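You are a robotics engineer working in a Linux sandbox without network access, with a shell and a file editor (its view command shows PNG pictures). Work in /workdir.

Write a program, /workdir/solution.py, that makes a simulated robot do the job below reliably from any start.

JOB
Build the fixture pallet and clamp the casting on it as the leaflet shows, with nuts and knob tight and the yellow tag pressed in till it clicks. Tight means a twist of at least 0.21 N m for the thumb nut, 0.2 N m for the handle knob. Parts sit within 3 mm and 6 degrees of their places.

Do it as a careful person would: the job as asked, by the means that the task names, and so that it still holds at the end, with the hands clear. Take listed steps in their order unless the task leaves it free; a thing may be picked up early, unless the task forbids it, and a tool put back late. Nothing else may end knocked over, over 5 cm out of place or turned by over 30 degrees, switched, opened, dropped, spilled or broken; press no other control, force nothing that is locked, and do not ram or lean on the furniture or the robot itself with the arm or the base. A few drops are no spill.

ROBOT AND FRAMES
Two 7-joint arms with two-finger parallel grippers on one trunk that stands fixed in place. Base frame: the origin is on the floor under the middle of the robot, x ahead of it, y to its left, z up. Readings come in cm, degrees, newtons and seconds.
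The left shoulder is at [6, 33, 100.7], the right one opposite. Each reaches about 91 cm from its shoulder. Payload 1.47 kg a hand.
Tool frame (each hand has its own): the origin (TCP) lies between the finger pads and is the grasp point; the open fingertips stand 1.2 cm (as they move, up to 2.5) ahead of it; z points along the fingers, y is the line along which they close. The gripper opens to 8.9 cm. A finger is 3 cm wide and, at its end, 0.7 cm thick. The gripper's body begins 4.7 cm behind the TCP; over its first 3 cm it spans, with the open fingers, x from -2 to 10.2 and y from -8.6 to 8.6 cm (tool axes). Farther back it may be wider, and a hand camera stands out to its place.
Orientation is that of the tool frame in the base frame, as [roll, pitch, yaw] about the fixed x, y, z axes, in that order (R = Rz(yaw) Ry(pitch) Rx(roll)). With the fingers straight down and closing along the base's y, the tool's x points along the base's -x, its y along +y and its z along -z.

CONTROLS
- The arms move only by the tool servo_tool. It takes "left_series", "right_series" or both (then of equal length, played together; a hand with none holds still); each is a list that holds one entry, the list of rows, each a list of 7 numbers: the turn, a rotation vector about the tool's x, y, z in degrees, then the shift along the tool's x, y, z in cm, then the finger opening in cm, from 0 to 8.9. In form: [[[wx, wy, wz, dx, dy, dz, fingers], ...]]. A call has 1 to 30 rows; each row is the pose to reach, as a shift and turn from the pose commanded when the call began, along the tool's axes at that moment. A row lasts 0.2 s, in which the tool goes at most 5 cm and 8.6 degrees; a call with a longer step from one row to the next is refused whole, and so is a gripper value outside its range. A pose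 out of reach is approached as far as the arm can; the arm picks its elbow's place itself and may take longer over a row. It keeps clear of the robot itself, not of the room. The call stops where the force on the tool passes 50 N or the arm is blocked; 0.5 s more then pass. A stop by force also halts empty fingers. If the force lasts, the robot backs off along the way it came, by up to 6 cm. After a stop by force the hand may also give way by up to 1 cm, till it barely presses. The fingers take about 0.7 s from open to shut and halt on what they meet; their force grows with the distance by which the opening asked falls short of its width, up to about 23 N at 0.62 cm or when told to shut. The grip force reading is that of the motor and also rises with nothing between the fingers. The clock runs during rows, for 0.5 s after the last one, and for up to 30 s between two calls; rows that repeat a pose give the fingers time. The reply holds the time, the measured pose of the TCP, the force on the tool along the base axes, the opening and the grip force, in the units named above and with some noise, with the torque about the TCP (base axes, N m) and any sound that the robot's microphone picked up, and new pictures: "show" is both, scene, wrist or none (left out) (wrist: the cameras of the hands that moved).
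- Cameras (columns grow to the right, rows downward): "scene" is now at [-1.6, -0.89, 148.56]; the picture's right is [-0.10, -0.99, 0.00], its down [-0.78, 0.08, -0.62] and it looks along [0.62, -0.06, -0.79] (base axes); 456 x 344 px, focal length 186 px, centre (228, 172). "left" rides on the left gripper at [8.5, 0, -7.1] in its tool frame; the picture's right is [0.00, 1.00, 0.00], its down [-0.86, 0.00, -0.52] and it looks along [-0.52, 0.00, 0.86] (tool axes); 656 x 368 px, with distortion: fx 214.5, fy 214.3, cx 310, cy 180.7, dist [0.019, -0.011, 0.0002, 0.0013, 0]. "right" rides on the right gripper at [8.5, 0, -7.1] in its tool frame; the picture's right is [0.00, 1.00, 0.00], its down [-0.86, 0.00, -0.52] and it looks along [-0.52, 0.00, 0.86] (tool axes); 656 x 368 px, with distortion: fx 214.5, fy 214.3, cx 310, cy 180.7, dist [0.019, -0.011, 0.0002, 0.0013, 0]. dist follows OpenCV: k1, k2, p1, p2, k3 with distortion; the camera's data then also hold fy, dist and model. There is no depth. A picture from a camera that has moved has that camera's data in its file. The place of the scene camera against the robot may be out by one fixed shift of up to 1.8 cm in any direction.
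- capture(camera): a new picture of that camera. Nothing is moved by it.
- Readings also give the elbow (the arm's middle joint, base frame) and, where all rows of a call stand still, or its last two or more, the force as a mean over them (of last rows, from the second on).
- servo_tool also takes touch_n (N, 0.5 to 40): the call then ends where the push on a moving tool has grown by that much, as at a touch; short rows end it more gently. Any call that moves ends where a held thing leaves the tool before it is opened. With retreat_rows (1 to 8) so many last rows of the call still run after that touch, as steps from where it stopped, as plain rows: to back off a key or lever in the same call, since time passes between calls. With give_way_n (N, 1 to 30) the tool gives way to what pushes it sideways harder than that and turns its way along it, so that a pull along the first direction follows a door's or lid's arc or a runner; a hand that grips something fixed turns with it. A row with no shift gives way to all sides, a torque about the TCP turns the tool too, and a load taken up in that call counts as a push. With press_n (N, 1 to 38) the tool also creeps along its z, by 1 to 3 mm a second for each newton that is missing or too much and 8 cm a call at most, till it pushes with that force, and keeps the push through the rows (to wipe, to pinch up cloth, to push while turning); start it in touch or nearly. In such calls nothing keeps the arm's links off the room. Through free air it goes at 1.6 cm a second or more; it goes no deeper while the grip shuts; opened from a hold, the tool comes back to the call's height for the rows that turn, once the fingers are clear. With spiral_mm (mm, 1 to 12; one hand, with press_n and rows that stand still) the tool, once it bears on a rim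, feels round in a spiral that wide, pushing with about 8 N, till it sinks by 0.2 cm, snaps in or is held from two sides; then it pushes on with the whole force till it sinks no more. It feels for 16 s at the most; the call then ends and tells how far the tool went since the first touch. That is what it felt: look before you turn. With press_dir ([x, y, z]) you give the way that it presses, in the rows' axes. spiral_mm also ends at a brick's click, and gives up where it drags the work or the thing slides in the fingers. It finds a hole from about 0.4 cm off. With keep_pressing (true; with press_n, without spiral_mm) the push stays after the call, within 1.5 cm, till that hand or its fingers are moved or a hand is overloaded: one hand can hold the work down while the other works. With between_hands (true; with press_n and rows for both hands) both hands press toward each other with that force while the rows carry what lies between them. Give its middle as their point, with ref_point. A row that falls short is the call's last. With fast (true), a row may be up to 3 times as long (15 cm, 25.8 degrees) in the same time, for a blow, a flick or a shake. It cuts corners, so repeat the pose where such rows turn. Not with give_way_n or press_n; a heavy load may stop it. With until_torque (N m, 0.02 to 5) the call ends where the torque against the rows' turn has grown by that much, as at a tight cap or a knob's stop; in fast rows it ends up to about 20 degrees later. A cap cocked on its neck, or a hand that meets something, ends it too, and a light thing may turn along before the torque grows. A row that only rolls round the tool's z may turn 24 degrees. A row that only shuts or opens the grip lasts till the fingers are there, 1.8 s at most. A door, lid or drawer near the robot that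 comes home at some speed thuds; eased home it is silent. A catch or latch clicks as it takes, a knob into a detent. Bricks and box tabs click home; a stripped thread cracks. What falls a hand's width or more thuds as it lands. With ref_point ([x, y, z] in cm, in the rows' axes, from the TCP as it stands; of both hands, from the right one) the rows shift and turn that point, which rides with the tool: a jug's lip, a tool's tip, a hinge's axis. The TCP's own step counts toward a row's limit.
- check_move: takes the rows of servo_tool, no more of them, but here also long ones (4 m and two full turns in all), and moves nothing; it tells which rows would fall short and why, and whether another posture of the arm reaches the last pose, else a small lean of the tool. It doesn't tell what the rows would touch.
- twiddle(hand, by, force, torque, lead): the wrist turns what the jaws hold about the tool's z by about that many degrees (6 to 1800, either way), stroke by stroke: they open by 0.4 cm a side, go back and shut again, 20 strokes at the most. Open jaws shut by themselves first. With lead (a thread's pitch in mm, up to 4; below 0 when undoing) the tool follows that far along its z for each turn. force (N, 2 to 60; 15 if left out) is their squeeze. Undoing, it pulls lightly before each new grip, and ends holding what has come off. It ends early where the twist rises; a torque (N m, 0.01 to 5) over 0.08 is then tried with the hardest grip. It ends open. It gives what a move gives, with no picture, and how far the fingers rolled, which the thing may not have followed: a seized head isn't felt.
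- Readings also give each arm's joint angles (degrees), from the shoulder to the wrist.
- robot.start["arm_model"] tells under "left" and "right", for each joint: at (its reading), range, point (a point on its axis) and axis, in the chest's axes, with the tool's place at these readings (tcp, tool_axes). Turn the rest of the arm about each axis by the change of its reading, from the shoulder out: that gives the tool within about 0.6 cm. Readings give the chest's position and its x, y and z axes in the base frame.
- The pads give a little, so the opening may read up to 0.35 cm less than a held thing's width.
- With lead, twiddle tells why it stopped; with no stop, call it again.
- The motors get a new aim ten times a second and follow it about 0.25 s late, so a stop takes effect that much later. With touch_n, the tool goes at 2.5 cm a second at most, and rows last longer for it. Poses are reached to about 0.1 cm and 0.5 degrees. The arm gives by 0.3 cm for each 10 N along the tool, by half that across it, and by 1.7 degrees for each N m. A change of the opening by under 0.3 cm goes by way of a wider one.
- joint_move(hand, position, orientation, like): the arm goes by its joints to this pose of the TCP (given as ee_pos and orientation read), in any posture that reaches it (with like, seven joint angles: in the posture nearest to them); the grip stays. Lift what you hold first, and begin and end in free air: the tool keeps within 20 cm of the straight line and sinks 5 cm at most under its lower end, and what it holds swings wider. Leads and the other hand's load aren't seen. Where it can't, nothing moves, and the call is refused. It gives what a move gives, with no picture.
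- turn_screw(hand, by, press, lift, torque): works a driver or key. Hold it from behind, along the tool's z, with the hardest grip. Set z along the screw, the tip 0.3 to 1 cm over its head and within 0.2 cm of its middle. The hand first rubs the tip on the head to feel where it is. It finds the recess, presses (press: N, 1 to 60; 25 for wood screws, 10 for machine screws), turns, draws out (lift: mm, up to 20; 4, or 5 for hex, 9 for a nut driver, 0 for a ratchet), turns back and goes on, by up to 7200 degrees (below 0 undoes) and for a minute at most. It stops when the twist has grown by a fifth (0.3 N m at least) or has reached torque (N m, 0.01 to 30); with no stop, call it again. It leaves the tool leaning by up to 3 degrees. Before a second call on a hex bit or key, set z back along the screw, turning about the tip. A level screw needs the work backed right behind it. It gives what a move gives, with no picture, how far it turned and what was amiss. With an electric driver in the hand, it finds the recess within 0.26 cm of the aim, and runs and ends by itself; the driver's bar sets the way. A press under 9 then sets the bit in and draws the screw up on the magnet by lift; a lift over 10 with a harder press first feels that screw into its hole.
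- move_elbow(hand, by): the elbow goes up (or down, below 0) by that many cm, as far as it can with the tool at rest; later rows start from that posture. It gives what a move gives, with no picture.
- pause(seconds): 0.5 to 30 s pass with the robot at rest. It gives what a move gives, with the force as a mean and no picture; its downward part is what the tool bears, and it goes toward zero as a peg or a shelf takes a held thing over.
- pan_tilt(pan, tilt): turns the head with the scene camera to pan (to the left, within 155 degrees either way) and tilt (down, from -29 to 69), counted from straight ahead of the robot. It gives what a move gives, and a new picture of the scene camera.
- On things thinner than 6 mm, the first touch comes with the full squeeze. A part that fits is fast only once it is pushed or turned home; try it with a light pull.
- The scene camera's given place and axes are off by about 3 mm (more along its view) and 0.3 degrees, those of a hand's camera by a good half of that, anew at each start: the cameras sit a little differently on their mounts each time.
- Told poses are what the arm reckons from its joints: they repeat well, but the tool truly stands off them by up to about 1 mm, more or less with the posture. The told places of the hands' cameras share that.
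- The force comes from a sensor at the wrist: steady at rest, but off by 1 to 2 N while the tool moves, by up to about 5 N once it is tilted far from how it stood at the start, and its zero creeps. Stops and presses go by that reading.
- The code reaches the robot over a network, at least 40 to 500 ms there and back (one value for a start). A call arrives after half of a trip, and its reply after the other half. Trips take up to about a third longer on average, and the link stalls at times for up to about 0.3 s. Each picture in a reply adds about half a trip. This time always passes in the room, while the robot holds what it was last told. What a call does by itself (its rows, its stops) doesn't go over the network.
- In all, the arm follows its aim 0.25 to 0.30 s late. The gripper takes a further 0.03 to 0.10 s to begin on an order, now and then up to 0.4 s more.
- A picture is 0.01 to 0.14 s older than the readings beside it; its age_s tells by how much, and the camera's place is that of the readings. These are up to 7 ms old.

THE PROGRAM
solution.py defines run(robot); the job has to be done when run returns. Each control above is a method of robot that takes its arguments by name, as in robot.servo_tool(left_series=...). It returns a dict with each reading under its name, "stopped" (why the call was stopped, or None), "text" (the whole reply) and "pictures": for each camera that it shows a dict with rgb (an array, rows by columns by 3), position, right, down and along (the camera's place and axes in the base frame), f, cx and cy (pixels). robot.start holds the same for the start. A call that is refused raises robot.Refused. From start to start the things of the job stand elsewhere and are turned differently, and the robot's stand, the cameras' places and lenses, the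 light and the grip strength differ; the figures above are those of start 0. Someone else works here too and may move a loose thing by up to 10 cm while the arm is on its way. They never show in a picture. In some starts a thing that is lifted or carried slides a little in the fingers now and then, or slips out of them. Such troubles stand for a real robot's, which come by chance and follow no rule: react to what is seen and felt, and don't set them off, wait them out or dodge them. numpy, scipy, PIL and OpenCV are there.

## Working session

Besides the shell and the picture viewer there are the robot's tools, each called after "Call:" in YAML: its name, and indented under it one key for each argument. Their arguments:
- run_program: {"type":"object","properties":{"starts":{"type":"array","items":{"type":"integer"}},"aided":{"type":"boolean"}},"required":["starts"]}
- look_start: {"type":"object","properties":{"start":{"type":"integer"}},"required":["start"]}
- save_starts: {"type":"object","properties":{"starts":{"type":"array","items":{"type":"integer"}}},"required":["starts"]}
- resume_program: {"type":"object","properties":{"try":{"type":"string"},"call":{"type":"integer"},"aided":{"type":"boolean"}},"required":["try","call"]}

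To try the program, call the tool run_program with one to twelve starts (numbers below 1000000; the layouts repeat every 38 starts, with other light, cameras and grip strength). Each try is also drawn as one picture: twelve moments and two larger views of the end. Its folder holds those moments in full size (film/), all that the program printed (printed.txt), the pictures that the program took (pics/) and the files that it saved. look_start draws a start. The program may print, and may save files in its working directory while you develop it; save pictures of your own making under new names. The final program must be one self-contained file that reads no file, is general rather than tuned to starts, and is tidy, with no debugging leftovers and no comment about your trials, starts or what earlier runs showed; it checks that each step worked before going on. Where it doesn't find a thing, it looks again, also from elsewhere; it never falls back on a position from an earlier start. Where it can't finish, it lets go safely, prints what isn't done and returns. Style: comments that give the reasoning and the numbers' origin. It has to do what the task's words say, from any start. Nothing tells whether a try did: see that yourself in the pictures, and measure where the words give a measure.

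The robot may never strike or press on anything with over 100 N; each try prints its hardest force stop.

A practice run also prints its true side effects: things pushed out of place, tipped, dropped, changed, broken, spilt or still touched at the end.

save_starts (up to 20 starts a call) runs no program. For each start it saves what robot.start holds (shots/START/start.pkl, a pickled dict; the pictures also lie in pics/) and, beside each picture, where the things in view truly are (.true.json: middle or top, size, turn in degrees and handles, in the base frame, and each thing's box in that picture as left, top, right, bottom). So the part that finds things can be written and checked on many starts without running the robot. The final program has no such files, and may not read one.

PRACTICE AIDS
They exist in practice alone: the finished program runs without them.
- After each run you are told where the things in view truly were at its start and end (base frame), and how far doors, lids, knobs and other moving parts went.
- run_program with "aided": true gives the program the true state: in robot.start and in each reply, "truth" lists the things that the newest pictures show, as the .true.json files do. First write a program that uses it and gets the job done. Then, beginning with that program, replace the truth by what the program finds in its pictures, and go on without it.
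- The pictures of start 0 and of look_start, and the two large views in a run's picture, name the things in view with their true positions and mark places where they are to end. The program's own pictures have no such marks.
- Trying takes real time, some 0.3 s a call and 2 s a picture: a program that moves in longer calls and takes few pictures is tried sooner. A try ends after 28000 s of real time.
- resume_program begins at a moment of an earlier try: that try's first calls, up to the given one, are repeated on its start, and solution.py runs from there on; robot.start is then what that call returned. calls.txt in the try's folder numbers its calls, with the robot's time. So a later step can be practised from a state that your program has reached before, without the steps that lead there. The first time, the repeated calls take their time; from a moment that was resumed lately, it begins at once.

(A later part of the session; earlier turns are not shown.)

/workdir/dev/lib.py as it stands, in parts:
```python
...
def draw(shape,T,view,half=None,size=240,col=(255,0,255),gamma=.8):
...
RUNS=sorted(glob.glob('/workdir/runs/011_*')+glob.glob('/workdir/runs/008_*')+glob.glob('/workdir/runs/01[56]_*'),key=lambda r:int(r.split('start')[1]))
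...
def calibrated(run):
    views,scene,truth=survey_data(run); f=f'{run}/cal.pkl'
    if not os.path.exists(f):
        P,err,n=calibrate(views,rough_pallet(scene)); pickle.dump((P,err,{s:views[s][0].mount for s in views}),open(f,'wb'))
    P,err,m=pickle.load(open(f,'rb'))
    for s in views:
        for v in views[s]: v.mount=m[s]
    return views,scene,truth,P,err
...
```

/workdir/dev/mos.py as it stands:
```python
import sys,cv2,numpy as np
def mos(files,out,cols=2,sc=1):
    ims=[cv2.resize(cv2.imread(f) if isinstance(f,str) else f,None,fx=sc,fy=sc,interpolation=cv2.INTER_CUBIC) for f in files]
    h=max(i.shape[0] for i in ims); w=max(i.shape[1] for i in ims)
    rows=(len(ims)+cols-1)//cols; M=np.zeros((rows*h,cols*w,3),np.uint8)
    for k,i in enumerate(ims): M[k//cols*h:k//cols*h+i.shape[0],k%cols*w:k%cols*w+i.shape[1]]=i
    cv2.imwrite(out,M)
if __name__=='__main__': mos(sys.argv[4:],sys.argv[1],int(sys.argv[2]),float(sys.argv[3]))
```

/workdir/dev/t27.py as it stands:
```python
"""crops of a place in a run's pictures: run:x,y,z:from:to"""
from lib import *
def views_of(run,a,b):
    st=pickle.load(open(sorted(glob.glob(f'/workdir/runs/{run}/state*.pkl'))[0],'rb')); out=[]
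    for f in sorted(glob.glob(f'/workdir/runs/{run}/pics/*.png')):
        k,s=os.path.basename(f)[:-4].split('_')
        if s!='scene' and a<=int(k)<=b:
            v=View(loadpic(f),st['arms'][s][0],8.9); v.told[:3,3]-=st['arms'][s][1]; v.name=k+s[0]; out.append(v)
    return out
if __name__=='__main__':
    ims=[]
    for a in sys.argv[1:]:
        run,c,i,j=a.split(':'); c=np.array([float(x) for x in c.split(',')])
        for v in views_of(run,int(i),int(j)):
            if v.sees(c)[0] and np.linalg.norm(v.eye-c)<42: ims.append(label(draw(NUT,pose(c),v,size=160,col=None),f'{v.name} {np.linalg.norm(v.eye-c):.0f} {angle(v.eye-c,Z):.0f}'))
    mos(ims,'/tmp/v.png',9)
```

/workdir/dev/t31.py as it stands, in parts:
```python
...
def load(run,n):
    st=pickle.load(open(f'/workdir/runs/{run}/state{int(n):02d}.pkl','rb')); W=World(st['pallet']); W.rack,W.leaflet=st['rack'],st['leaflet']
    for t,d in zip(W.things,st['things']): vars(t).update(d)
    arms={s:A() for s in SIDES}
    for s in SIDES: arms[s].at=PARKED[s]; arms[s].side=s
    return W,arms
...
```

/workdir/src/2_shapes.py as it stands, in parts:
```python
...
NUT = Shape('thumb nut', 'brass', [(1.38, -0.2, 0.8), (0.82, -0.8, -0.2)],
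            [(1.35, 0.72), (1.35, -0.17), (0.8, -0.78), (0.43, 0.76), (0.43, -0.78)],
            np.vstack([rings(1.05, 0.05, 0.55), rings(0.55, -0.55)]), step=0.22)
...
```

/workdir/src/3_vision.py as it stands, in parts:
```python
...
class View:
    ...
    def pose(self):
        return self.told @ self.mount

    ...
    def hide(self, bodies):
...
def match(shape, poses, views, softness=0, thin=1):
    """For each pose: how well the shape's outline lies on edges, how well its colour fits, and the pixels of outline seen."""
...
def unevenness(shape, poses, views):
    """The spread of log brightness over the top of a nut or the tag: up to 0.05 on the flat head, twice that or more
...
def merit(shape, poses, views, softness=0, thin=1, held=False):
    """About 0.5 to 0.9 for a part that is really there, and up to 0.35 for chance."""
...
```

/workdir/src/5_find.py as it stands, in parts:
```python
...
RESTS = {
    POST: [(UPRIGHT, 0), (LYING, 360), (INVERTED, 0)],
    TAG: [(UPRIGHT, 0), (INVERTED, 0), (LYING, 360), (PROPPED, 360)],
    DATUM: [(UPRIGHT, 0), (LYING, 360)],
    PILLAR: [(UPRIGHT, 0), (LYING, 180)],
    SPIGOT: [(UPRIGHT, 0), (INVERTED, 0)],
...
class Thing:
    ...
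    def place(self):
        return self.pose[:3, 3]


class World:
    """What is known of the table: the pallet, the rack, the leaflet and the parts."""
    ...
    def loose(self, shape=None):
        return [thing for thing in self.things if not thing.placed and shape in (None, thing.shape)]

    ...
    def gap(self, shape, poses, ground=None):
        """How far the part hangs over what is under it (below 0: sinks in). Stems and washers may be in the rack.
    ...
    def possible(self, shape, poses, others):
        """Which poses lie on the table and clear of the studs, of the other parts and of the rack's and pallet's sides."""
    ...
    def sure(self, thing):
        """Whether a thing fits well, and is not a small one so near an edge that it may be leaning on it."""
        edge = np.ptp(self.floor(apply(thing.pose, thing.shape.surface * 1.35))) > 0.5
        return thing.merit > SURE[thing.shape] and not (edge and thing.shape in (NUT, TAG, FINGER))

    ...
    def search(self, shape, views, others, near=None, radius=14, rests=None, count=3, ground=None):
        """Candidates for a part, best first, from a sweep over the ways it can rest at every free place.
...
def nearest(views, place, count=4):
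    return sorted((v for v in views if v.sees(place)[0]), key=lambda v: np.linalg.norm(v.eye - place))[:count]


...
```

```bash
cd /workdir; cat src/7_plan.py
```

```text
# ---------------------------------------------------------------- ways to hold and move a part

RIM = spin(Z, 18) @ pose((9.55, 0, 0)) @ spin(Z, -90)      # the casting's wall midway between two lugs, y pointing out
# Where the pads may press: a frame whose y is the closing line, the width there, the stretch along its z, and
# what a hold off the middle costs.
HANDLES = {
    POST: [(pose(), 2.1, -1.7, 3.3)],
    TAG: [(pose(), 2.4, -0.25, 0.85)],
    DATUM: [(pose(), 1.8, -1.6, -0.1)],
    PILLAR: [(pose(), 3.55, -2.3, 2.3)],
    SPIGOT: [(pose(), 3.4, 0.25, 1.45), (pose(), 7.9, -1.45, -0.3)],
    NUT: [(pose(), 2.75, -0.2, 0.8)],
    BLOCK: [(pose(), 4.8, -1.1, 1.1)],
    KNOB: [(pose(), 2.7, -0.2, 1.15)],
    SLEEVE: [(pose(), 1.8, -4.45, 4.45)],
    FINGER: [(spin(Z, a), 1.8, -0.5, 0.5) for a in (0, 180)]
    + [(spin(Z, a) @ pose((x, 0, 0)), 4.8, -0.5, 0.5, 2 * abs(x)) for a in (90, 270) for x in (-0.6, 0, 0.6)],
    WASHER: [(pose(), 2.3, -0.25, 0.25)],
}
# A part that has rolled against something can often still be taken by its two ends.
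ENDS = {shape: [(spin(X, 90), shape.high - shape.low, -radius, radius, 0.5)]
        for shape, radius in ((POST, 0.58), (TAG, 0.8), (DATUM, 0.56), (PILLAR, 1.5), (NUT, 0.8), (KNOB, 0.9))}
REVERSIBLE = (PILLAR, SLEEVE, WASHER, FINGER, BLOCK)       # the same either way up
SAGGING = RIM @ spin(X, -5) @ inverse(RIM)      # the casting hangs down by about 5 degrees from a grip on its wall
SLANT = 0.8         # the casting's wall is that much thinner than the room it takes between the open pads
CLEARANCE = 0.35    # between each open pad and the part, at the least; twice that where there is room
SLIDE = 3.5         # how far a part may slide down between the pads and still be held
HOP = 2.5           # what it costs to put a part down and grip it anew, against a cost of about 1 for an awkward pose
SIDES = list(SHOULDERS)


@functools.cache
def hand_points(width, opening, step=2.6):
    """Points on the hand as it closes from opening to width: on the pads' edges, and step apart on the rest."""
    boxes = np.array([gripper_boxes(opening), gripper_boxes(width)])
    boxes = np.stack([boxes[:, :, 0].min(0), boxes[:, :, 1].max(0)], 1)
    pads = [p[(np.isclose(p, low) | np.isclose(p, high)).sum(1) > 1]
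            for low, high in boxes[[0, 1, 2, 5, 6, 7]] for p in [box_points(low, high, 0.8)]]
    rest = [box_points(low, high, step * (1.3 if high[2] < -14 else 1)) for low, high in boxes[[3, 4, *range(8, len(boxes))]]]
    return [np.vstack(points).astype(np.float32) for points in (pads, rest)]


@functools.cache
def grips(shape):
    """All useful tool poses in the part's frame, with the width gripped and a cost that falls as the hold gets firmer.

    The tool may be pitched about the closing line, and the pads may sit off the middle to get by a neighbour.
    """
    if shape is CASTING:    # it prises the pads apart unless they slant like its wall and reach down to its floor
        tips = RIM @ pose((0, -0.6, -1.15)) @ spin(X, -8) @ spin(Z, [0, 180]) @ pose(axes=DOWN)
        return tips @ pose(-fingertip(1.2) * Z), np.full(2, 1.2 + SLANT), np.zeros(2)
    poses, widths, costs = [], [], []
    for frame, width, low, high, *extra in HANDLES[shape] + ENDS.get(shape, []):
        tip, half = fingertip(width), (high - low) / 2
        pitches = [0] if frame[2, 1] else np.arange(-90, 91, 15) if shape in REVERSIBLE else np.arange(-180, 180, 15)
        asides = np.arange(-3, 4) * 0.6 if half > 2 else np.arange(-2, 3) * 0.5
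        pitch, aside, depth = grid(pitches, asides, np.arange(min(0.1, 1.5 - half), max(1.4, half), 0.3 if half > 1 else 0.2)).T
        T = pose(Z * (low + half), turn(np.outer(pitch, Y)) @ DOWN) @ pose(np.c_[aside, 0 * aside, depth - tip])
        x, _, z = np.moveaxis(apply(inverse(T), np.outer(span(low, high, 0.05), Z)), -1, 0)
        inward = np.minimum.reduce([tip - z, 4.3 - tip + z, 1.6 - abs(x), 0.7 * (1.2 + tip - z - abs(x))])
        touching, safely = ((inward > margin).mean(1) * 2 * half for margin in (0.05, 0.4))
        T = frame @ T
        free = ~shape.holds(apply(T, np.vstack(hand_points(width + 0.5, width + 0.5))), 0.1).any(1)
        good = (touching >= min(1.3 * half, 1.6) - 0.05) & free
        poses += list(T[good])
        widths += [width] * good.sum()
        firmness = np.minimum((touching + safely) / 2 / min(2 * half, 3.4), 1)
        costs += list((2.4 * (1 - firmness) ** 1.5 + 0.35 * abs(aside) + sum(extra))[good])
    return np.array(poses), np.array(widths), np.array(costs)


def variants(shape, T):
    """The poses in which the part looks the same as at T. For a tilted round part one of them has its y level."""
    if shape.round:
        level = np.cross(Z, T[:3, 2]) if abs(T[2, 2]) < 0.9999 else np.cross(T[:3, 2], X)
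        T = pose(T[:3, 3], np.transpose([np.cross(unit(level), T[:3, 2]), unit(level), T[:3, 2]]))
    poses = T @ spin(Z, np.arange(0, 360, 15 if shape.round else RESTS[shape][0][1]))
    return np.concatenate([poses, poses @ spin(X, 180)]) if shape in REVERSIBLE else poses


class Obstacles:
    """A height map. What clears it at a pose also clears it all the way straight up."""

    def __init__(self, heights):
        self.heights, self.widened = heights, {}

    def top(self, points, width):
        """The highest thing within width of each point."""
        if width not in self.widened:
            disc = cv2.getStructuringElement(cv2.MORPH_ELLIPSE, (2 * round(width / CELL) + 1,) * 2)
            self.widened[width] = cv2.dilate(self.heights, disc).ravel()
        i, j = (points[..., 0] / CELL + 0.5).astype(np.int32), (points[..., 1] / CELL + 100 / CELL + 0.5).astype(np.int32)
        return self.widened[width].take(i * self.heights.shape[1] + j, mode='clip')

    def room(self, tools, points, width):
        points = apply(tools.astype(np.float32), points)
        return (points[..., 2] - self.top(points, width)).min(-1)

    def cost(self, tools, width):
        """0 where the hand has room to spare, more where it is tight, inf where it would touch."""
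        cost = np.zeros(len(tools))
        pads, coarse = hand_points(width, width + 2 * CLEARANCE)
        fine = hand_points(width, width + 2 * CLEARANCE, 1.3)[1]
        # The room asked for sideways also bridges the gaps between the points.
        for few, spare, many, beside, below in ((pads, 0.8, pads, 0.2, 0.12), (coarse, 2.0, fine, 0.6, 0.4)):
            for chunk in np.array_split(np.flatnonzero(np.isfinite(cost)), len(cost) // 1000 + 1):
                tight = chunk[self.room(tools[chunk], few, spare) < below + 0.08]
                cost[tight] += np.where(self.room(tools[tight], few, beside) < below, np.inf, 0.4)
                tight = tight[np.isfinite(cost[tight])] if many is not few else tight[:0]
                cost[tight[self.room(tools[tight], many, beside) < below]] = np.inf
        return cost

    def admit(self, tool, width, opening):
        pads, rest = hand_points(width, opening, 1.3)
        return self.room(tool[None], pads, 0.2)[0] > 0.12 and self.room(tool[None], rest, 0.6)[0] > 0.4

    def lifts(self, tools, opening, load=None, least=9):
        """By how much each pose has to rise for the hand and its load to travel freely.

        That is 2 cm clear all round, and of anything least high: a standing sleeve may have been moved unseen.
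        """
        points = apply(tools, np.vstack(hand_points(opening, opening)))
        if load is not None:
            points = np.concatenate([points, apply(tools, load) - (SLIDE - 2) * Z], 1)
        return np.maximum(np.maximum(self.top(points, 2.4), TABLE + least) + 2 - points[..., 2], 0).max(-1)


def handling(shape, poses, obstacles, lift, usable=True):
    """What it costs [arm, pose, grip] to have the hand on a part at each of the poses, and lift higher up."""
    holds, widths, _ = grips(shape)
    upright, askew = -poses[:, 2, :3] @ holds[:, :3, 2].T, abs(poses[:, 2, :3] @ holds[:, :3, 1].T)
    # The hand comes straight down with a finger on either side, so the closing line has to be about level.
    p, g = np.nonzero((upright > np.cos(np.radians(62))) & (askew < 0.36) & usable)
    tools = poses[p] @ holds[g]
    cost = np.array([np.maximum(strain(side, tools), strain(side, raised(tools, lift))) for side in SIDES])
    cost += 0.7 * (angle(tools[:, :3, 2], -Z) / 45) ** 1.5 + 3 * askew[p, g]
    for width in set(widths):
        some = np.flatnonzero(np.isfinite(cost).any(0) & (widths[g] == width))
        cost[:, some] += obstacles.cost(tools[some], width)
    table = np.full((2, len(poses), len(holds)), np.inf, np.float32)
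    table[:, p, g] = cost
    return table


def room_to_turn(table):
    """For a table over a round part's variants: through how many of them each hold can go on clockwise."""
    free = table < LAST_RESORT
    return np.cumprod([np.roll(free, k, 1) for k in range(table.shape[1])], 0).sum(0) - 1


def touching(points, obstacles, arms, most=45):
    """The best way to have the shut fingertips on the points, one after another: its cost, the arm and the first pose."""
    leans = np.vstack([np.zeros(3)] + [circle(lean, 0, 8) for lean in range(15, most + 1, 15)])
    axes = (turn(leans)[:, None] @ turn(np.outer(np.arange(0, 360, 30), Z)) @ DOWN).reshape(-1, 3, 3)
    corners = apply(pose(axes=axes), grid((-1.2, 1.2), (-0.7, 0.7), [fingertip(0)]))
    lowest = corners[..., 2:] < corners[..., 2:].min(1, keepdims=True) + 0.1
    tools = pose(points[:, None] - (corners * lowest).sum(1) / lowest.sum(1), axes)
    cost = np.mean([obstacles.cost(T, 0) + np.array([strain(side, T) for side in SIDES]) for T in tools], 0) \
        + angle(axes[:, :, 2], -Z) / 30 + [np.dot((1 / 100, 1 / 300), difference(tools[0], arms[side].at)) for side in SIDES]
    k, i = np.unravel_index(cost.argmin(), cost.shape)
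    return cost.min(), arms[SIDES[k]], tools[0, i]


class Plan:
    """One pick and place: which hand takes which thing how, and where it puts it."""

    def __init__(self, cost, thing, side, start, grip, goal, final):
        holds, widths, _ = grips(thing.shape)
        self.cost, self.thing, self.side, self.goal, self.final = cost, thing, side, goal, final
        self.grasp, self.hold, self.width = start @ holds[grip], inverse(holds[grip]), widths[grip]


class Planner:
    """Finds the cheapest way to bring a part to its step's seat, if need be by way of free spots where it is gripped anew.

    Without a step, the part only has to get out of the way.
    """

    def __init__(self, world, arms, shape, step=None):
        self.world, self.arms, self.shape, self.step = world, arms, shape, step
        self.holds, _, self.grip_costs = grips(shape)

    def at_start(self, thing, without=(), also=()):
        starts = variants(self.shape, thing.pose)
        table = handling(self.shape, starts, Obstacles(self.world.heights([thing, *without], also)), 12)
        for k, side in enumerate(SIDES):    # other things being equal, the hand stays as it is
            p, g = np.nonzero(np.isfinite(table[k]))
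            distance, turned = difference(starts[p] @ self.holds[g], self.arms[side].at)
            table[k, p, g] += 0.3 * ramp(turned, 0, 60) + turned / 900 + distance / 300
        return starts, table + self.grip_costs

    def at_goal(self, without):
        step = self.step
        goals = variants(self.shape, raised(self.world.pallet @ step.seat, step.drop))
        # The casting is level only if the hand leans by as much as it sags.
        sag = SAGGING if self.shape is CASTING else np.eye(4)
        table = handling(self.shape, goals @ sag, Obstacles(self.world.heights(without)), step.lift)
        if step.screwed:     # the thread has to catch before the fingers can let go
            room = room_to_turn(table)
            table += np.where(room < 4, np.inf, 1.5 * np.maximum(1 - room / 16, 0))
        return goals, table

    def direct(self, thing, starts, table, goals, at_goal):
        # A part that was found leaning may sit askew in the fingers, so it had better be laid down once.
        total = table + at_goal.min(1, keepdims=True) + 2 * HOP * (thing.leaning and not thing.moved)
        k, p, g = np.unravel_index(total.argmin(), total.shape)
        return Plan(total.min(), thing, SIDES[k], starts[p], g, goals[at_goal[k, :, g].argmin()], True)

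    def spots(self, thing, count=7):
        """Free level places for the part, spread out, that are easy for both arms."""
        world, obstacles = self.world, Obstacles(self.world.heights([thing]))
        places = apply(world.pallet, grid(span(-22, 15, 1.5), span(-50, 50, 1.5), [0]))
        places[:, 2] = world.floor(places)
        size = round(self.shape.radius + 0.8, 1)
        rims = places[:, None] + circle(size, 0, 8)
        good = world.on_table(places, size + 2) & (places[:, 2] < PLATE - 1) & (np.ptp(world.floor(rims), axis=1) < 0.1)
        good &= obstacles.top(places, size) < places[:, 2] + 0.1
        if world.rack is not None:
            good &= np.linalg.norm(places[:, None, :2] - world.on_rack(RACK_HOLES)[:, :2], axis=2).min(1) > size + 0.5
        if self.step is None:       # it will stay for a while, so not where the hands have work
            for busy, radius in [(world.on_pallet((-4, 0, 0)), 22)] + ([] if thing.pose is None else [(thing.place, 10)]):
                good &= np.linalg.norm((places - busy)[:, :2], axis=1) > radius
        places = places[good]
        away = np.array([np.linalg.norm((places - shoulder)[:, :2], axis=1) for shoulder in SHOULDERS.values()])
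        cost = ramp(away.max(0), 60, 90) * 3 + ramp(-away.min(0), -36, -24)
        cost += sum(0.4 * (obstacles.top(places, width) > places[:, 2] + rise) for width, rise in ((4, 0.5), (4, 2), (6, 2)))
        chosen = []
        while len(chosen) < count and np.isfinite(cost).any():
            chosen.append(places[cost.argmin()])
            cost[np.linalg.norm(places - chosen[-1], axis=1) < 7] = np.inf
        return chosen, obstacles

    def roundabout(self, thing, starts, table, to_go, thorough=False):
        """The first move of the best way with up to two stops. to_go is the cost [arm, grip] at the seat."""
        shape, grip_costs = self.shape, self.grip_costs
        spots, obstacles = self.spots(thing)
        tilted = (abs(thing.pose[2, 2]) if shape in REVERSIBLE else thing.pose[2, 2]) < 0.8
        rests = [turn(Z * yaw) @ axes for axes, period in RESTS[shape] for yaw in range(0, period or 1, 45)
                 if axes is UPRIGHT or abs(axes[2, 2]) % 1 < 0.01 and (tilted or shape in (POST, DATUM, SLEEVE))]
        # When a nut or the tag is turned by a right angle, a corner of the pads gets to the table a little before it.
        laid, stood = {NUT: 0.55, TAG: 0.75}.get(shape, 0) * (thing.pose[2, 2] < -0.8), 0.3 * (shape is TAG and thing.pose[2, 2] < 0.3)
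        heights = [(laid if abs(axes[2, 2]) < 0.1 else stood) - (shape.surface @ axes.T)[:, 2].min() for axes in rests]
        stops = [variants(shape, pose(spot + height * Z, axes)) for spot in spots for axes, height in zip(rests, heights)]
        if not stops or not np.isfinite(table).any():
            return Plan(np.inf, thing, SIDES[0], starts[0], 0, None, False)
        # To save time, the firmer ones of the grips are tried first: of those at the start, at the seat and in between.
        usable = (grip_costs <= np.median(grip_costs) + 0.3) | thorough
        for costs in table.min((0, 1)), to_go.min(0) + grip_costs:
            good = np.flatnonzero(costs < costs.min() + 5)
            usable[good[np.argsort(grip_costs[good])[:150]]] = True
        at_stops = handling(shape, np.concatenate(stops), obstacles, 12, usable).reshape(2, len(stops), len(starts), -1)
        best = at_stops.min(2)
        # Standing on a thin stem is shaky.
        extra = HOP + np.array([1.5 * (shape in (POST, DATUM) and stop[0, 2, 2] > 0.9) for stop in stops])
        values = extra + (best + (to_go + grip_costs)[:, None]).min((0, 2)) if self.step else extra
        onward = (best + values[:, None]).min(1)
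        values = np.minimum(values, extra + (best + (onward + grip_costs)[:, None]).min((0, 2)))
        onward = best + values[:, None]
        total = table + onward.min(1, keepdims=True)
        if total.min() > LAST_RESORT and not thorough:
            return self.roundabout(thing, starts, table, to_go, True)
        k, p, g = np.unravel_index(total.argmin(), total.shape)
        stop = onward[k, :, g].argmin()
        return Plan(total.min(), thing, SIDES[k], starts[p], g, stops[stop][at_stops[k, stop, :, g].argmin()], False)

    def best(self, things):
        starts = [(thing, *self.at_start(thing)) for thing in things]
        plans, to_go = [], np.zeros((2, len(self.holds)))
        if self.step:
            goals, at_goal = self.at_goal(things if len(things) == 1 else ())
            plans, to_go = [self.direct(*start, goals, at_goal) for start in starts], at_goal.min(1)
        if min([plan.cost for plan in plans] + [np.inf]) > HOP + 2:
            plans += [self.roundabout(*start, to_go) for start in starts]
        return min(plans, key=lambda plan: plan.cost)

    def in_the_way(self, things):
        """The loose neighbours that make the things hard to grip, the worst first."""
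        blame = []
        for thing in things:
            near = [other for other in self.world.others(thing) if not other.placed and other.shape is not CASTING
                    and np.linalg.norm(other.place - thing.place) < 25]

            def cost(without):
                return min(self.at_start(thing, without)[1].min(), 2 * LAST_RESORT)

            now, freed = cost([]), cost(near)
            if freed < now - HOP:
                # What is gained if it goes, and what is lost if it is the only one that stays.
                blame += [(now - cost([other]) + cost(set(near) - {other}) - freed, other) for other in near]
        return [other for gain, other in sorted(blame, key=lambda pair: -pair[0]) if gain > HOP]

    def nudges(self, thing):
        """Ways to make a thing fit to be gripped with the shut fingertips: a low one is slid with them on its top,
        and the block is pushed over if it stands on its side.

        Each is a cost, the thing, the arm, the tool's first pose, the shift, and the force to press down with.
        """
        world, obstacles = self.world, Obstacles(self.world.heights([thing]))
        inside, floor = apply(thing.pose, self.shape.inside), world.floor(thing.place, self.shape)
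        top = apply(thing.pose, self.shape.surface)[:, 2].max()
        if self.shape is BLOCK and top > floor + 4.5 and abs(thing.pose[2, 2]) < 0.3:
            for way in np.outer((1, -1), unit(thing.pose[:3, 2] * (1, 1, 0))):
                point, there = np.r_[thing.place[:2], top - 0.9] - 3.2 * way, thing.place + 3.5 * way
                cost, arm, tool = touching(np.linspace(point, point + 4 * way, 3), obstacles, self.arms, 15)
                cost += 2 * (obstacles.top(there, 3) > floor + 0.1) + 10 * (not world.on_table(there, 5))
                yield cost, thing, arm, tool, 4 * way, 0
        for shift in np.vstack([circle(length, 0, 16) for length in (3, 6, 9)]) if top < floor + 3.7 else []:
            # What it lies against may seem to overlap it, so the first bit of the way isn't checked.
            way, there = inside + np.linspace(1.2 * unit(shift), shift, 12)[:, None], Thing(self.shape, pose(shift) @ thing.pose)
            if (obstacles.top(way, 0) < way[..., 2]).all() and world.on_table(there.place, 3) and world.floor(there.place) == floor:
                point = np.r_[thing.place[:2], min(top, 2 * thing.place[2] - floor)] + 0.4 * unit(shift)
                cost, arm, tool = touching(np.linspace(point, point + shift, 3), obstacles, self.arms)
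                if np.isfinite(cost):
                    after = min(self.at_start(there, [thing])[1].min(), LAST_RESORT + np.hypot(*there.place[:2]) / 3)
                    yield cost + after + np.linalg.norm(shift) / 10, thing, arm, tool, shift, 4
```

```bash
cd /workdir/dev; cat t8.py; cat t32.py; nproc; sed -n 1,258p ../src/3_vision.py
```

```text
from lib import *
cv2.setNumThreads(1)
def one(run):
    views,scene,truth,P,err=calibrated(run); V=views['left']+views['right']
    W=World(P)
    if not os.path.exists(run+'/fix.pkl'):
        scene.told[:3,3]+=P[:3,3]-rough_pallet(scene)[:3,3]
        W.find_rack(V); s=W.find_leaflet(V,scene); pickle.dump((W.rack,W.leaflet),open(run+'/fix.pkl','wb'))
    W.rack,W.leaflet=pickle.load(open(run+'/fix.pkl','rb')); t=time.time()
    W.identify(W.things,V); n=run.split('start')[1]; out=f'{n} {time.time()-t:.0f}s'; last=None; ims=[]
    for th in sorted(W.things,key=lambda t:t.shape.name):
        if th.pose is None: out+=f' {th.shape.name[-4:]}:NONE'; continue
        tr=[x for x in truth if x['name']==th.shape.name and np.linalg.norm(th.place-x['centre'])<.5]; tilt=angle(th.pose[:3,2],Z)
        ok='?' if not tr else '' if min(abs(tr[0]['tilt']-tilt),abs(180-tr[0]['tilt']-tilt))<7 else f'!{tr[0]["tilt"]}'
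        if th.shape is CASTING and tr and abs(wrap(tr[0]['yaw']-bearing(th.pose[:3,0]),36))>2: ok+=f"yaw{wrap(tr[0]['yaw']-bearing(th.pose[:3,0]),36):.0f}"
        if th.shape is FINGER and tr and abs(wrap(tr[0]['yaw']-bearing(th.pose[:3,0])))>4: ok+=f"yaw{wrap(tr[0]['yaw']-bearing(th.pose[:3,0])):.0f}"
        if tilt>1 or th.merit<.8*SURE[th.shape] or ok.startswith(('!','y')):
            out+=f' {th.shape.name[-4:]}:{int(th.merit*100)}'+(f'@{tilt:.0f}' if tilt>1 else '')+'L'*th.leaning+ok
            ims.append(label(draw(th.shape,th.pose,min(V,key=lambda v:np.linalg.norm(v.eye-th.place)+50*(v.free[tuple(np.clip(np.int32(v.project([th.place])[1::-1]).ravel(),0,[367,655]))]==0)),size=150),f'{n} {th.merit:.2f} {tilt:.0f}{ok}'))
    for x in truth:
        if not any(th.pose is not None and th.shape.name==x['name'] and np.linalg.norm(th.place-x['centre'])<.5 for th in W.things): out+=f'\n   MISSED {x["name"]} {x["centre"]} {x["tilt"]}'
    pickle.dump([(th.shape.name,th.pose,th.merit,th.leaning) for th in W.things],open(run+'/found.pkl','wb'))
    return out,ims
if __name__=='__main__':
    from multiprocessing import Pool
    I=[]
    with Pool(2,maxtasksperchild=2) as p:
        for o,ims in p.imap(one,RUNS if len(sys.argv)<2 else [r for r in RUNS if r.split('start')[1] in sys.argv[1:]]): print(o,flush=True); I+=ims
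    mos(I,'/tmp/a.png',12)
"""candidates for a shape in a run's k-th survey: run:state:shape:k[:x,y,r]"""
from lib import *
from t27 import views_of
from t31 import load
def note(*a): pass
@functools.cache
def ranges(run):
    js=[(int(os.path.basename(f)[:3]),np.array(json.load(open(f))['position'])) for f in sorted(glob.glob(f'/workdir/runs/{run}/pics/*_left.json'))][1:]
    return [(js[i][0],js[i+8][0]) for i in range(len(js)-8) if np.linalg.norm(js[i][1]-js[0][1])<2 and np.linalg.norm(js[i+1][1]-js[1][1])<2]
def setup(run,n,k):
    W,arms=load(run,n); W0,_=load(run,0)
    W0.remember(views_of(run,*ranges(run)[0])); W.first=W.first_views=W0.first_views; W.first_places=W0.first_places
    return W,views_of(run,*ranges(run)[int(k)])
if __name__=='__main__':
    ims=[]
    for a in sys.argv[1:]:
        if ':' not in a: print(a,ranges(a)); continue
        run,n,name,k,*c=a.split(':'); W,views=setup(run,n,k); shape=globals()[name]
        others=[t for t in W.others() if t.placed or t.shape is not shape]; W.hide(views,others); t0=time.time()
        near,r=(None,14) if not c else (np.array(eval(c[0])[:2]+(0,)),eval(c[0])[2])
        found=apart(W.search(shape,views,others,near,r,count=4)); print(a,len(views),f'{time.time()-t0:.0f}s')
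        for t in found[:6]:
            old=nearest(W.first,t.place); 
            print('  ',t.place,t.pose[:3,2],f'm {t.merit:.2f} old {merit(shape,t.pose[None],old)[0] if old else -9:.2f} warm {warmth(shape,t.pose[None],nearest(views,t.place))[0]:.2f}')
            ims.append(label(draw(shape,t.pose,(nearest(views,t.place) or views)[0],size=150),f'{t.merit:.2f} {t.place[0]:.0f},{t.place[1]:.0f}'))
        ims+= [ims[-1]*0]*(-len(ims)%6)
    if ims: mos(ims,'/tmp/v.png',6)
2

# ---------------------------------------------------------------- pictures

def ramp(value, low, high):
    return np.clip((value - low) / (high - low), 0, 1)


def blur(image, sigma):
    return cv2.GaussianBlur(image, (0, 0), sigma)


def sample(image, u, v):
    return cv2.remap(image, u.astype(np.float32), v.astype(np.float32), cv2.INTER_LINEAR)


def edge_field(image):
    """Edge strength and direction as a vector at twice the angle, so that dark-on-light equals light-on-dark.

    It is divided by the contrast nearby: faint steel on the grey table then counts like orange on blue.
    """
    dx, dy = (cv2.Scharr(image, -1, *d, scale=1 / 32) for d in ((1, 0), (0, 1)))
    xx, xy, yy = ((a * b).sum(2) for a, b in ((dx, dx), (dx, dy), (dy, dy)))
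    contrast = blur(xx + yy, 2.5) + 3 * np.median((xx + yy)[::4, ::4]) + 0.5
    return np.dstack([xx - yy, 2 * xy]) / (2 * contrast[..., None])


class View:
    """One picture, freed of distortion, with its camera's pose and the maps that shapes are matched against."""

    def __init__(self, picture, mount=None, opening=None):
        self.K = np.array([[picture['f'], 0, picture['cx']], [0, picture.get('fy', picture['f']), picture['cy']],
                           [0, 0, 1.]])
        size = picture['rgb'].shape[1::-1]
        maps = cv2.initUndistortRectifyMap(self.K, np.array(picture.get('dist', [0] * 5), float), None, self.K,
                                           size, cv2.CV_32FC1)
        self.rgb = cv2.remap(np.asarray(picture['rgb']), *maps, cv2.INTER_CUBIC, borderMode=cv2.BORDER_REPLICATE)
        self.told = pose(picture['position'], np.transpose([picture['right'], picture['down'], picture['along']]))
        self.mount = np.eye(4) if mount is None else mount
        free = np.zeros(size[::-1], np.uint8)
        free[3:-3, 3:-3] = 1
        if opening is not None:
            free[-24:] = 0          # the gripper's body
            self.hide_fingers(free, opening)
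        self.free = self.open = free      # free of the gripper; and also of tall things in the way

    @property
    def pose(self):
        return self.told @ self.mount

    @property
    def eye(self):
        return self.pose[:3, 3]

    def hide_fingers(self, free, opening):
        axes = np.array([[0, 1, 0], [-0.857, 0, -0.515], [-0.515, 0, 0.857]])   # the camera in the tool frame
        for low, high in gripper_boxes(opening)[:10]:
            q = (grid(*zip(low, high)) - CAMERA) @ axes.T @ self.K.T
            cv2.fillConvexPoly(free, cv2.convexHull(np.round(q[:, :2] / q[:, 2:]).astype(np.int32)), 0)
        free[:] = cv2.erode(free, np.ones((7, 7), np.uint8))

    def project(self, points, T=None):
        """Column, row and depth of points given in the base frame, or in the frames T."""
        M = (self.K @ inverse(self.pose)[:3] @ (np.eye(4) if T is None else T)).astype(np.float32)
        q = M[..., :3] @ np.swapaxes(np.asarray(points, np.float32), -1, -2) + M[..., 3:]
        depth = np.maximum(q[..., 2, :], 0.1)
        return q[..., 0, :] / depth, q[..., 1, :] / depth, depth

    def sees(self, points):
        u, v, depth = self.project(np.reshape(points, (-1, 3)))
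        rows, columns = self.free.shape
        return (depth > 3) & (self.open[np.clip(v, 0, rows - 1).astype(int), np.clip(u, 0, columns - 1).astype(int)] > 0)

    def hide(self, bodies):
        self.open = self.free.copy()
        for points in bodies:
            u, v, depth = self.project(points)
            if depth.min() > 2:
                outline = cv2.convexHull(np.c_[u, v].astype(np.int32))
                cv2.fillConvexPoly(self.open, outline, 0)
                cv2.polylines(self.open, [outline], True, 0, 5)

    def from_above(self, middle, half, scale):
        """Grey picture of a level square round middle; rows run along x and columns along y."""
        a = np.arange(-int(half * scale), int(half * scale) + 1) / scale
        u, v, _ = self.project(grid(a, a, [0]) + middle)
        return sample(self.rgb, u.reshape(len(a), -1), v.reshape(len(a), -1)).astype(np.float32).mean(2)

    # Each map takes up to 3 MB, so only about as many are kept as one search of the table's 18 pictures needs.

    @functools.lru_cache(60)
    def edges(self, softness, kind):
        """The edges and whether a pixel is free, as suits a 'plain', a 'coloured' or a 'glaring' part."""
        if softness:
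            gain = np.float32([np.hypot(1, softness / 1.1)] * 2 + [1])      # makes up for what the blur takes
            return blur(self.edges(0, kind), softness) * gain
        image = self.rgb.astype(np.float32)
        if kind == 'glaring':       # the streak along a lying steel bar would pass for its side
            grey = image.mean(2)
            table = cv2.medianBlur(cv2.resize(grey, None, fx=1 / 8, fy=1 / 8, interpolation=cv2.INTER_AREA).astype(np.uint8), 9)
            table = np.maximum(cv2.resize(table, grey.shape[::-1]), np.median(grey[::4, ::4]))
            image *= np.minimum(1, 1.05 * table / (grey + 0.01))[..., None]
        field = edge_field(blur(image, 0.7))
        if kind == 'coloured':      # edges of hue know neither shadow nor glare
            field = 0.7 * field + 0.4 * edge_field(blur(self.balanced()[..., :2] * 150, 0.7))
        return np.dstack([field * self.free[..., None], self.free]).astype(np.float32)

    @functools.lru_cache(20)
    def balanced(self):
        """Log red/green, log blue/green and log brightness, each against the grey of the surroundings."""
        r, g, b = cv2.split(np.log(blur(self.rgb.astype(np.float32), 0.7) + 8))
        planes = np.dstack([r - g, b - g, np.maximum(r, np.maximum(g, b))])
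        some = planes[::4, ::4][self.free[::4, ::4] > 0]
        grey = some[(np.abs(some[:, 0] - some[:, 1]) < 0.4) & (some[:, 2] > 4.5)]
        return planes - (np.median(grey, 0) if len(grey) > 200 else np.float32([0, 0, 5.1]))

    @functools.lru_cache(20)
    def colour(self, name):
        """How well each pixel fits a colour, 0 to 1, paired with whether it is free of the gripper."""
        return np.dstack([COLOURS[name](*cv2.split(self.balanced())) * self.free, self.free]).astype(np.float32)

    @functools.lru_cache(20)
    def redness(self):
        return np.dstack([blur(self.balanced()[..., 0], 1.0), self.free]).astype(np.float32)

    def busy(self):
        """The density of edges round each pixel."""
        return blur(np.linalg.norm(self.edges(1.5, 'plain')[..., :2], axis=2) ** 2, 6)

    def around(self, name):
        """The share of a colour and the density of edges round each pixel, and whether it is free."""
        return np.dstack([blur(self.colour(name)[..., 0], 3), self.busy, self.free]).astype(np.float32)


def lying_bar(shape, poses):
    return shape in (POST, SLEEVE, KNOB) and abs(poses[0, 2, 2]) < 0.75


def match(shape, poses, views, softness=0, thin=1):
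    """For each pose: how well the shape's outline lies on edges, how well its colour fits, and the pixels of outline seen."""
    sums = np.zeros((4, len(poses)))
    kind = 'coloured' if shape.colour in BRIGHT else 'glaring' if lying_bar(shape, poses) else 'plain'
    for view in views:
        shown = np.flatnonzero(view.sees(poses[:, :3, 3])) if len(poses) > 500 else np.arange(len(poses))
        for chunk in np.array_split(shown, len(shown) // 1000 + 1) if len(shown) else []:
            T, which = shape.facing(poses[chunk], view.eye)
            edges = shape.outlines[which, ::thin]
            u, v, depth = view.project(edges[..., :3], T)
            du, dv, _ = view.project(edges[..., :3] + edges[..., 3:], T)
            du, dv = du - u, dv - v
            length = np.hypot(du, dv) + 1e-6
            found = sample(view.edges(softness, kind), u, v)
            weight = length * thin * (depth > 3)
            along = (found[..., 0] * (dv * dv - du * du) - found[..., 1] * 2 * du * dv) / length ** 2
            sums[:2, chunk] += (weight * along).sum(1), (weight * found[..., 2]).sum(1)
            u, v, depth = view.project(shape.inside, T)
            found = sample(view.colour(shape.colour), u, v)
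            if shape.ball:      # from above, the bright ball hides the dark body
                found[which >= 26, :, 0] = 0.75 * found[which >= 26, :, 1]
            sums[2:, chunk] += (found / depth[..., None]).sum(1).T
    # The added 30 pixels of outline keep a scrap at the picture's border from scoring high.
    return sums[0] / (sums[1] + 30), sums[2] / (sums[3] + 1e-6), sums[1]


def warmth(shape, poses, views):
    """How clearly a lying steel bar or knob stands out on both sides.

    Its outline drowns in its own shadow and glare, but it mirrors the room and so is some 3 % redder than the table.
    """
    radius, low, high = shape.solids[0]
    points = grid([0], np.array([-1.6, -0.45, 0.45, 1.6]) * radius, np.linspace(low + 0.3, high - 0.3, 6))
    sums = np.zeros((2, len(poses)))
    for view in views:
        shown = np.flatnonzero(view.sees(poses[:, :3, 3]))
        for chunk in np.array_split(shown, len(shown) // 5000 + 1) if len(shown) else []:
            u, v, depth = view.project(points, shape.facing(poses[chunk], view.eye)[0])
            red, free = np.moveaxis(sample(view.redness(), u, v).reshape(-1, 4, 6, 2), -1, 0)
            sides = np.clip((red[:, 1:3].mean(1, keepdims=True) - red[:, ::3]) / 0.025, -0.5, 1)
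            weight = free.min(1) / depth.mean(1, keepdims=True)
            sums[:, chunk] += (weight * (sides.mean(1) + sides.min(1)) / 2).sum(1), weight.sum(1)
    return sums[0] / (sums[1] + 0.05)


def unevenness(shape, poses, views):
    """The spread of log brightness over the top of a nut or the tag: up to 0.05 on the flat head, twice that or more
    if the part is upturned. The outline fits about as well either way up.
    """
    points = np.vstack([circle(radius, shape.high, 14) for radius in ((0.68, 0.82, 0.96) if shape is NUT else (0.3, 0.6, 0.85))])
    sums = np.zeros((2, len(poses)))
    for view in views:
        u, v, depth = view.project(points, poses)
        weight = sample(view.open, u, v).min(1) / depth.mean(1)
        sums += weight * np.minimum(sample(view.balanced()[..., 2], u, v).std(1), 0.15), weight
    return sums[0] / (sums[1] + 1e-6)


def merit(shape, poses, views, softness=0, thin=1, held=False):
    """About 0.5 to 0.9 for a part that is really there, and up to 0.35 for chance."""
    edge, colour, _ = match(shape, poses, views, softness, thin)
    score = edge + 0.6 * (np.minimum(colour, 0.85) - 0.85)
    if lying_bar(shape, poses) and not held:
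        score += 0.5 * (warmth(shape, poses, views) - 0.35)
    if shape in (NUT, TAG) and not softness and poses[0, 2, 2] > 0.9:
        score -= 2 * np.maximum(unevenness(shape, poses, views) - 0.05, 0)
    return score + 0.1 * (shape is NUT and poses[0, 2, 2] < -0.9)      # the glare on its bevel blurs the edges


def fit(shape, start, views, reach, axes=np.eye(3), rounds=7, cost=None, held=False):
    """The best pose near start, by cross-entropy search, and its merit.

    reach holds the spreads of shift and turn along the given axes; a zero keeps that freedom fixed.
    cost gives a penalty for poses that are unlikely.
    """
    reach = np.array(reach, float)
    loose = np.flatnonzero(reach)
    mean, spread = np.zeros(len(loose)), np.diag(reach[loose] ** 2)
    pixel = min(np.linalg.norm(v.eye - start[:3, 3]) / v.K[0, 0] for v in views)
    lever = np.array([1, 1, 1] + [np.radians(shape.radius) * 0.6] * 3)[loose] / pixel

    def moved(steps):
        full = np.zeros((len(steps), 6))
        full[:, loose] = steps
        return pose(start[:3, 3] + full[:, :3] @ axes.T, turn(full[:, 3:] @ axes.T) @ start[:3, :3])

    for left in range(rounds, 0, -1):
        pixels = np.sqrt(np.mean(np.diag(spread) * lever ** 2))
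        softness = 0 if left < 3 or pixels < 1.5 else 1.5 if pixels < 4 else 3
        steps = RANDOM.multivariate_normal(mean, spread, 30 * len(loose))
        poses = moved(steps)
        score = merit(shape, poses, views, softness, 2 if softness else 1, held) - (cost(poses) if cost else 0)
        best = steps[np.argsort(-score)[:4 * len(loose)]]
        mean, spread = best.mean(0), 0.15 * spread + np.cov(best.T, bias=True)
    best = moved([mean])
    if shape in (CASTING, FINGER) and reach[5]:
        best[0] = (by_lugs if shape is CASTING else by_hole)(best[0], views)
    return best[0], merit(shape, best, views, held=held)[0] - (cost(best)[0] if cost else 0)


def by_lugs(T, views):
    """The casting's pose, turned so that the lugs' dark holes lie amid their bright rims; its outline hardly tells."""
    poses, score = T @ spin(Z, np.arange(-18, 18, 0.5)), 0
    points = (LUGS[:, None] + np.vstack([[0, 0, 0], circle(0.42, 0, 6)])).reshape(-1, 3)
    for view in views:
        u, v, _ = view.project(points, poses)
        light, free = (sample(image, u, v).reshape(len(poses), -1, 7) for image in (view.balanced()[..., 2], view.open))
        score += (np.clip(light[..., 1:].mean(2) - light[..., 0], -0.3, 0.6) * free.min(2)).sum(1)
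    return poses[np.argmax(score)]


def by_hole(T, views):
    """The clamp finger's pose, turned end for end if its face is clearly less even where the hole should not be."""
    poses, uneven = T @ spin(Z, [0, 180]), np.zeros(2)
    for view in views:
        facing = unit(view.eye - T[:3, 3]) @ T[:3, 2]
        u, v, depth = view.project(np.vstack([circle(r, 0.5 * np.sign(facing), 8, -1.1) for r in (0.1, 0.35, 0.6)]), poses)
        uneven += sample(view.balanced(), u, v).std(1).sum(1) * sample(view.open, u, v).min() * facing ** 2 / depth.mean()
    return poses[int(uneven[1] > 1.15 * uneven[0])]
```

```bash
cd /workdir/dev; cat lib.py | head -60; cat > q.py <<'E'
from lib import *
def note(*a): pass
run=[r for r in RUNS if r.endswith('start33')][0]
views,scene,truth,P,err=calibrated(run); V=views['left']+views['right']
W=World(P); W.rack,W.leaflet=pickle.load(open(run+'/fix.pkl','rb'))
F=pickle.load(open(run+'/found.pkl','rb'))
for th,(n,T,m,l) in zip(W.things,F): th.pose,th.merit,th.leaning=T,m,l
th=min(W.loose(NUT),key=lambda t:np.linalg.norm(t.place[:2]-(67.1,-33.6)))
print(th.place,th.pose[:3,2],th.merit,[x for x in truth if x['name']==NUT.name])
others=W.others(th); W.hide(V,others); ims=[]
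for r in RESTS[NUT]:
    for t in W.search(NUT,V,others,th.place,3,[r],2):
        vs=nearest(V,t.place)
        print(t.place,t.pose[:3,2],t.merit,W.sure(t),unevenness(NUT,t.pose[None],vs),match(NUT,t.pose[None],vs)[:2])
x=[x for x in truth if x['name']==NUT.name and np.linalg.norm(x['centre']-th.place)<2][0]
T=pose(x['centre']); vs=nearest(V,th.place)
print('true',merit(NUT,T[None],vs),unevenness(NUT,T[None],vs),match(NUT,T[None],vs)[:2],W.gap(NUT,T[None]),W.possible(NUT,T[None],others))
for v in vs: ims.append(draw(NUT,T,v,size=200))
for v in vs: ims.append(draw(NUT,th.pose,v,size=200))
mos(ims,'/tmp/v.png',4)
E
rm -f /tmp/v.png; python q.py
```

```text
import glob, json, pickle, sys, time, os
sys.path.insert(0,'/workdir/dev')
for f in sorted(glob.glob('/workdir/src/[0-9]*.py')): exec(compile(open(f).read(), f, 'exec'))
from mos import mos
np.set_printoptions(precision=2, suppress=True, linewidth=200)
def loadpic(path):
    d=json.load(open(path.replace('.png','.json'))); d['rgb']=cv2.imread(path)[:,:,::-1].copy(); return d
def draw(shape,T,view,half=None,size=240,col=(255,0,255),gamma=.8):
    u,v,d=view.project(T[None,:3,3]); half=half or (shape.radius*1.35+.3)*view.K[0,0]/d[0]
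    s=size/2/half; A=np.array([[s,0,size/2-s*u[0]],[0,s,size/2-s*v[0]]])
    im=cv2.warpAffine(view.rgb[:,:,::-1],A,(size,size),flags=cv2.INTER_CUBIC); im=(255*(im/255.)**gamma).astype(np.uint8)
    if col:
        TT,E=shape.facing(T[None],view.eye); E=shape.outlines[E]; u,v,_=view.project(E[...,:3],TT); vis=np.abs(E[...,3:]).sum(-1)
        for a,b,w in zip(u[0],v[0],vis[0]):
            if w: cv2.circle(im,(int((a*s+A[0,2])*16),int((b*s+A[1,2])*16)),16,col,-1,cv2.LINE_AA,4)
    return im
def label(im,t): cv2.putText(im,t,(2,12),0,.42,(0,0,0),3); cv2.putText(im,t,(2,12),0,.42,(0,255,255),1); return im
RUNS=sorted(glob.glob('/workdir/runs/011_*')+glob.glob('/workdir/runs/008_*')+glob.glob('/workdir/runs/01[56]_*'),key=lambda r:int(r.split('start')[1]))
def survey_data(run):
    views={s:[View(loadpic(f),opening=8.9) for f in sorted(glob.glob(f'{run}/pics/*_{s}.png'))[1:]] for s in ('left','right')}
    scene=View(loadpic(sorted(glob.glob(f'{run}/pics/*_scene.png'))[-1]))
    truth=pickle.load(open(f'{run}/truth.pkl','rb')) if os.path.exists(f'{run}/truth.pkl') else []
    truth=[dict(t,name=t['name'].replace('data ','')) for t in truth if 'pallet' not in t['name']]
    return views,scene,truth
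def calibrated(run):
    views,scene,truth=survey_data(run); f=f'{run}/cal.pkl'
    if not os.path.exists(f):
        P,err,n=calibrate(views,rough_pallet(scene)); pickle.dump((P,err,{s:views[s][0].mount for s in views}),open(f,'wb'))
    P,err,m=pickle.load(open(f,'rb'))
    for s in views:
        for v in views[s]: v.mount=m[s]
    return views,scene,truth,P,err
KINDS={s.name:s for s in (POST,TAG,DATUM,PILLAR,SPIGOT,NUT,BLOCK,KNOB,SLEEVE,CASTING,FINGER,WASHER)}
def best_views(views,p,n=4):
    vs=[v for v in views if v.sees(p)[0]]
    return sorted(vs,key=lambda v:np.linalg.norm(v.eye-p))[:n]
def plane_pic(views,T,w,h,s):
    """median picture of the rectangle +-w/2 (x, rows) by +-h/2 (y, columns) in frame T"""
    a=-(np.arange(int(w*s))+.5)/s+w/2; b=-(np.arange(int(h*s))+.5)/s+h/2
    P=apply(T,grid(a,b,[0])); st=[]
    for v in views:
        u,w_,d=v.project(P); u=u.reshape(len(a),-1); w_=w_.reshape(len(a),-1)
        im=sample(v.rgb,u,w_).astype(np.float32); ok=(sample(v.free*255,u,w_)>250)&(d.reshape(len(a),-1)>3); im[~ok]=np.nan; st.append(im)
    import warnings; warnings.simplefilter('ignore')
    return np.nan_to_num(np.nanmedian(st,0))[:,:,::-1].astype(np.uint8).copy()
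def ticks(im,w,h,s,st=5):
    for x in np.arange(-100,100,st):
        r=int((w/2-x)*s); c=int((h/2-x)*s)
        cv2.line(im,(0,r),(im.shape[1],r),(0,200,0)); cv2.putText(im,str(x),(0,r-1),0,.4,(255,0,255))
        cv2.line(im,(c,0),(c,im.shape[0]),(0,200,0)); cv2.putText(im,str(x),(c,10),0,.4,(255,0,255))
    return im
def snaps(run):
    run=run if run.startswith('/') else '/workdir/runs/'+run
    js=[(f,json.load(open(f))) for f in sorted(glob.glob(run+'/pics/*.json')) if 'true' not in f and 'scene' not in f]
    P=np.array([d['position'] for f,d in js]); A=np.array([d['along'] for f,d in js]); out=[]
    with open(run+'/snaps.pkl','rb') as f:
        while True:
            try: s=pickle.load(f)
            except EOFError: break
            s['run']=run; s['shape']=KINDS[s['shape']]
[ 66.95 -33.4   74.8 ] [ 0. -0. -1.] 0.6613670828684929 [{'name': 'thumb nut', 'centre': [35.0, -35.3, 74.8], 'size': [2.8, 2.8, 1.6], 'yaw': -169.0, 'tilt': 0, 'foot_top_z': [74.0, 75.6]}, {'name': 'thumb nut', 'centre': [57.7, -31.4, 76.4], 'size': [2.8, 2.8, 1.6], 'yaw': -1.0, 'tilt': 0, 'foot_top_z': [75.6, 77.2]}, {'name': 'thumb nut', 'centre': [67.1, -33.6, 74.8], 'size': [2.8, 2.8, 1.6], 'yaw': -148.0, 'tilt': 0, 'foot_top_z': [74.0, 75.6]}]
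[ 66.96 -33.38  74.8 ] [ 0. -0. -1.] 0.6591184206376689 False [0.15] (array([0.34]), array([0.76]))
[ 67.18 -34.04  74.8 ] [0. 0. 1.] -0.2120497141121738 False [0.15] (array([0.24]), array([0.73]))
[ 67.07 -33.98  75.38] [-0.3   0.95  0.  ] 0.2863983960568118 False [0.15] (array([0.29]), array([0.85]))
[ 67.21 -33.57  76.03] [1. 0. 0.] -0.030838171759462032 False [0.15] (array([0.14]), array([0.76]))
[ 66.94 -33.4   74.8 ] [ 0. -0. -1.] 0.6619317553415843 False [0.15] (array([0.34]), array([0.75]))
[ 66.99 -33.79  74.8 ] [ 0. -0. -1.] 0.15448913127795305 False [0.15] (array([0.22]), array([0.66]))
[ 67.12 -33.14  75.3 ] [-0.46 -0.74  0.48] 0.484025761030894 False [0.15] (array([0.29]), array([0.76]))
[ 67.37 -33.32  75.3 ] [ 0.87 -0.05  0.48] 0.01740239892271457 False [0.15] (array([0.05]), array([0.74]))
true [0.19] [0.09] (array([0.32]), array([0.76])) [0.] [ True]
```

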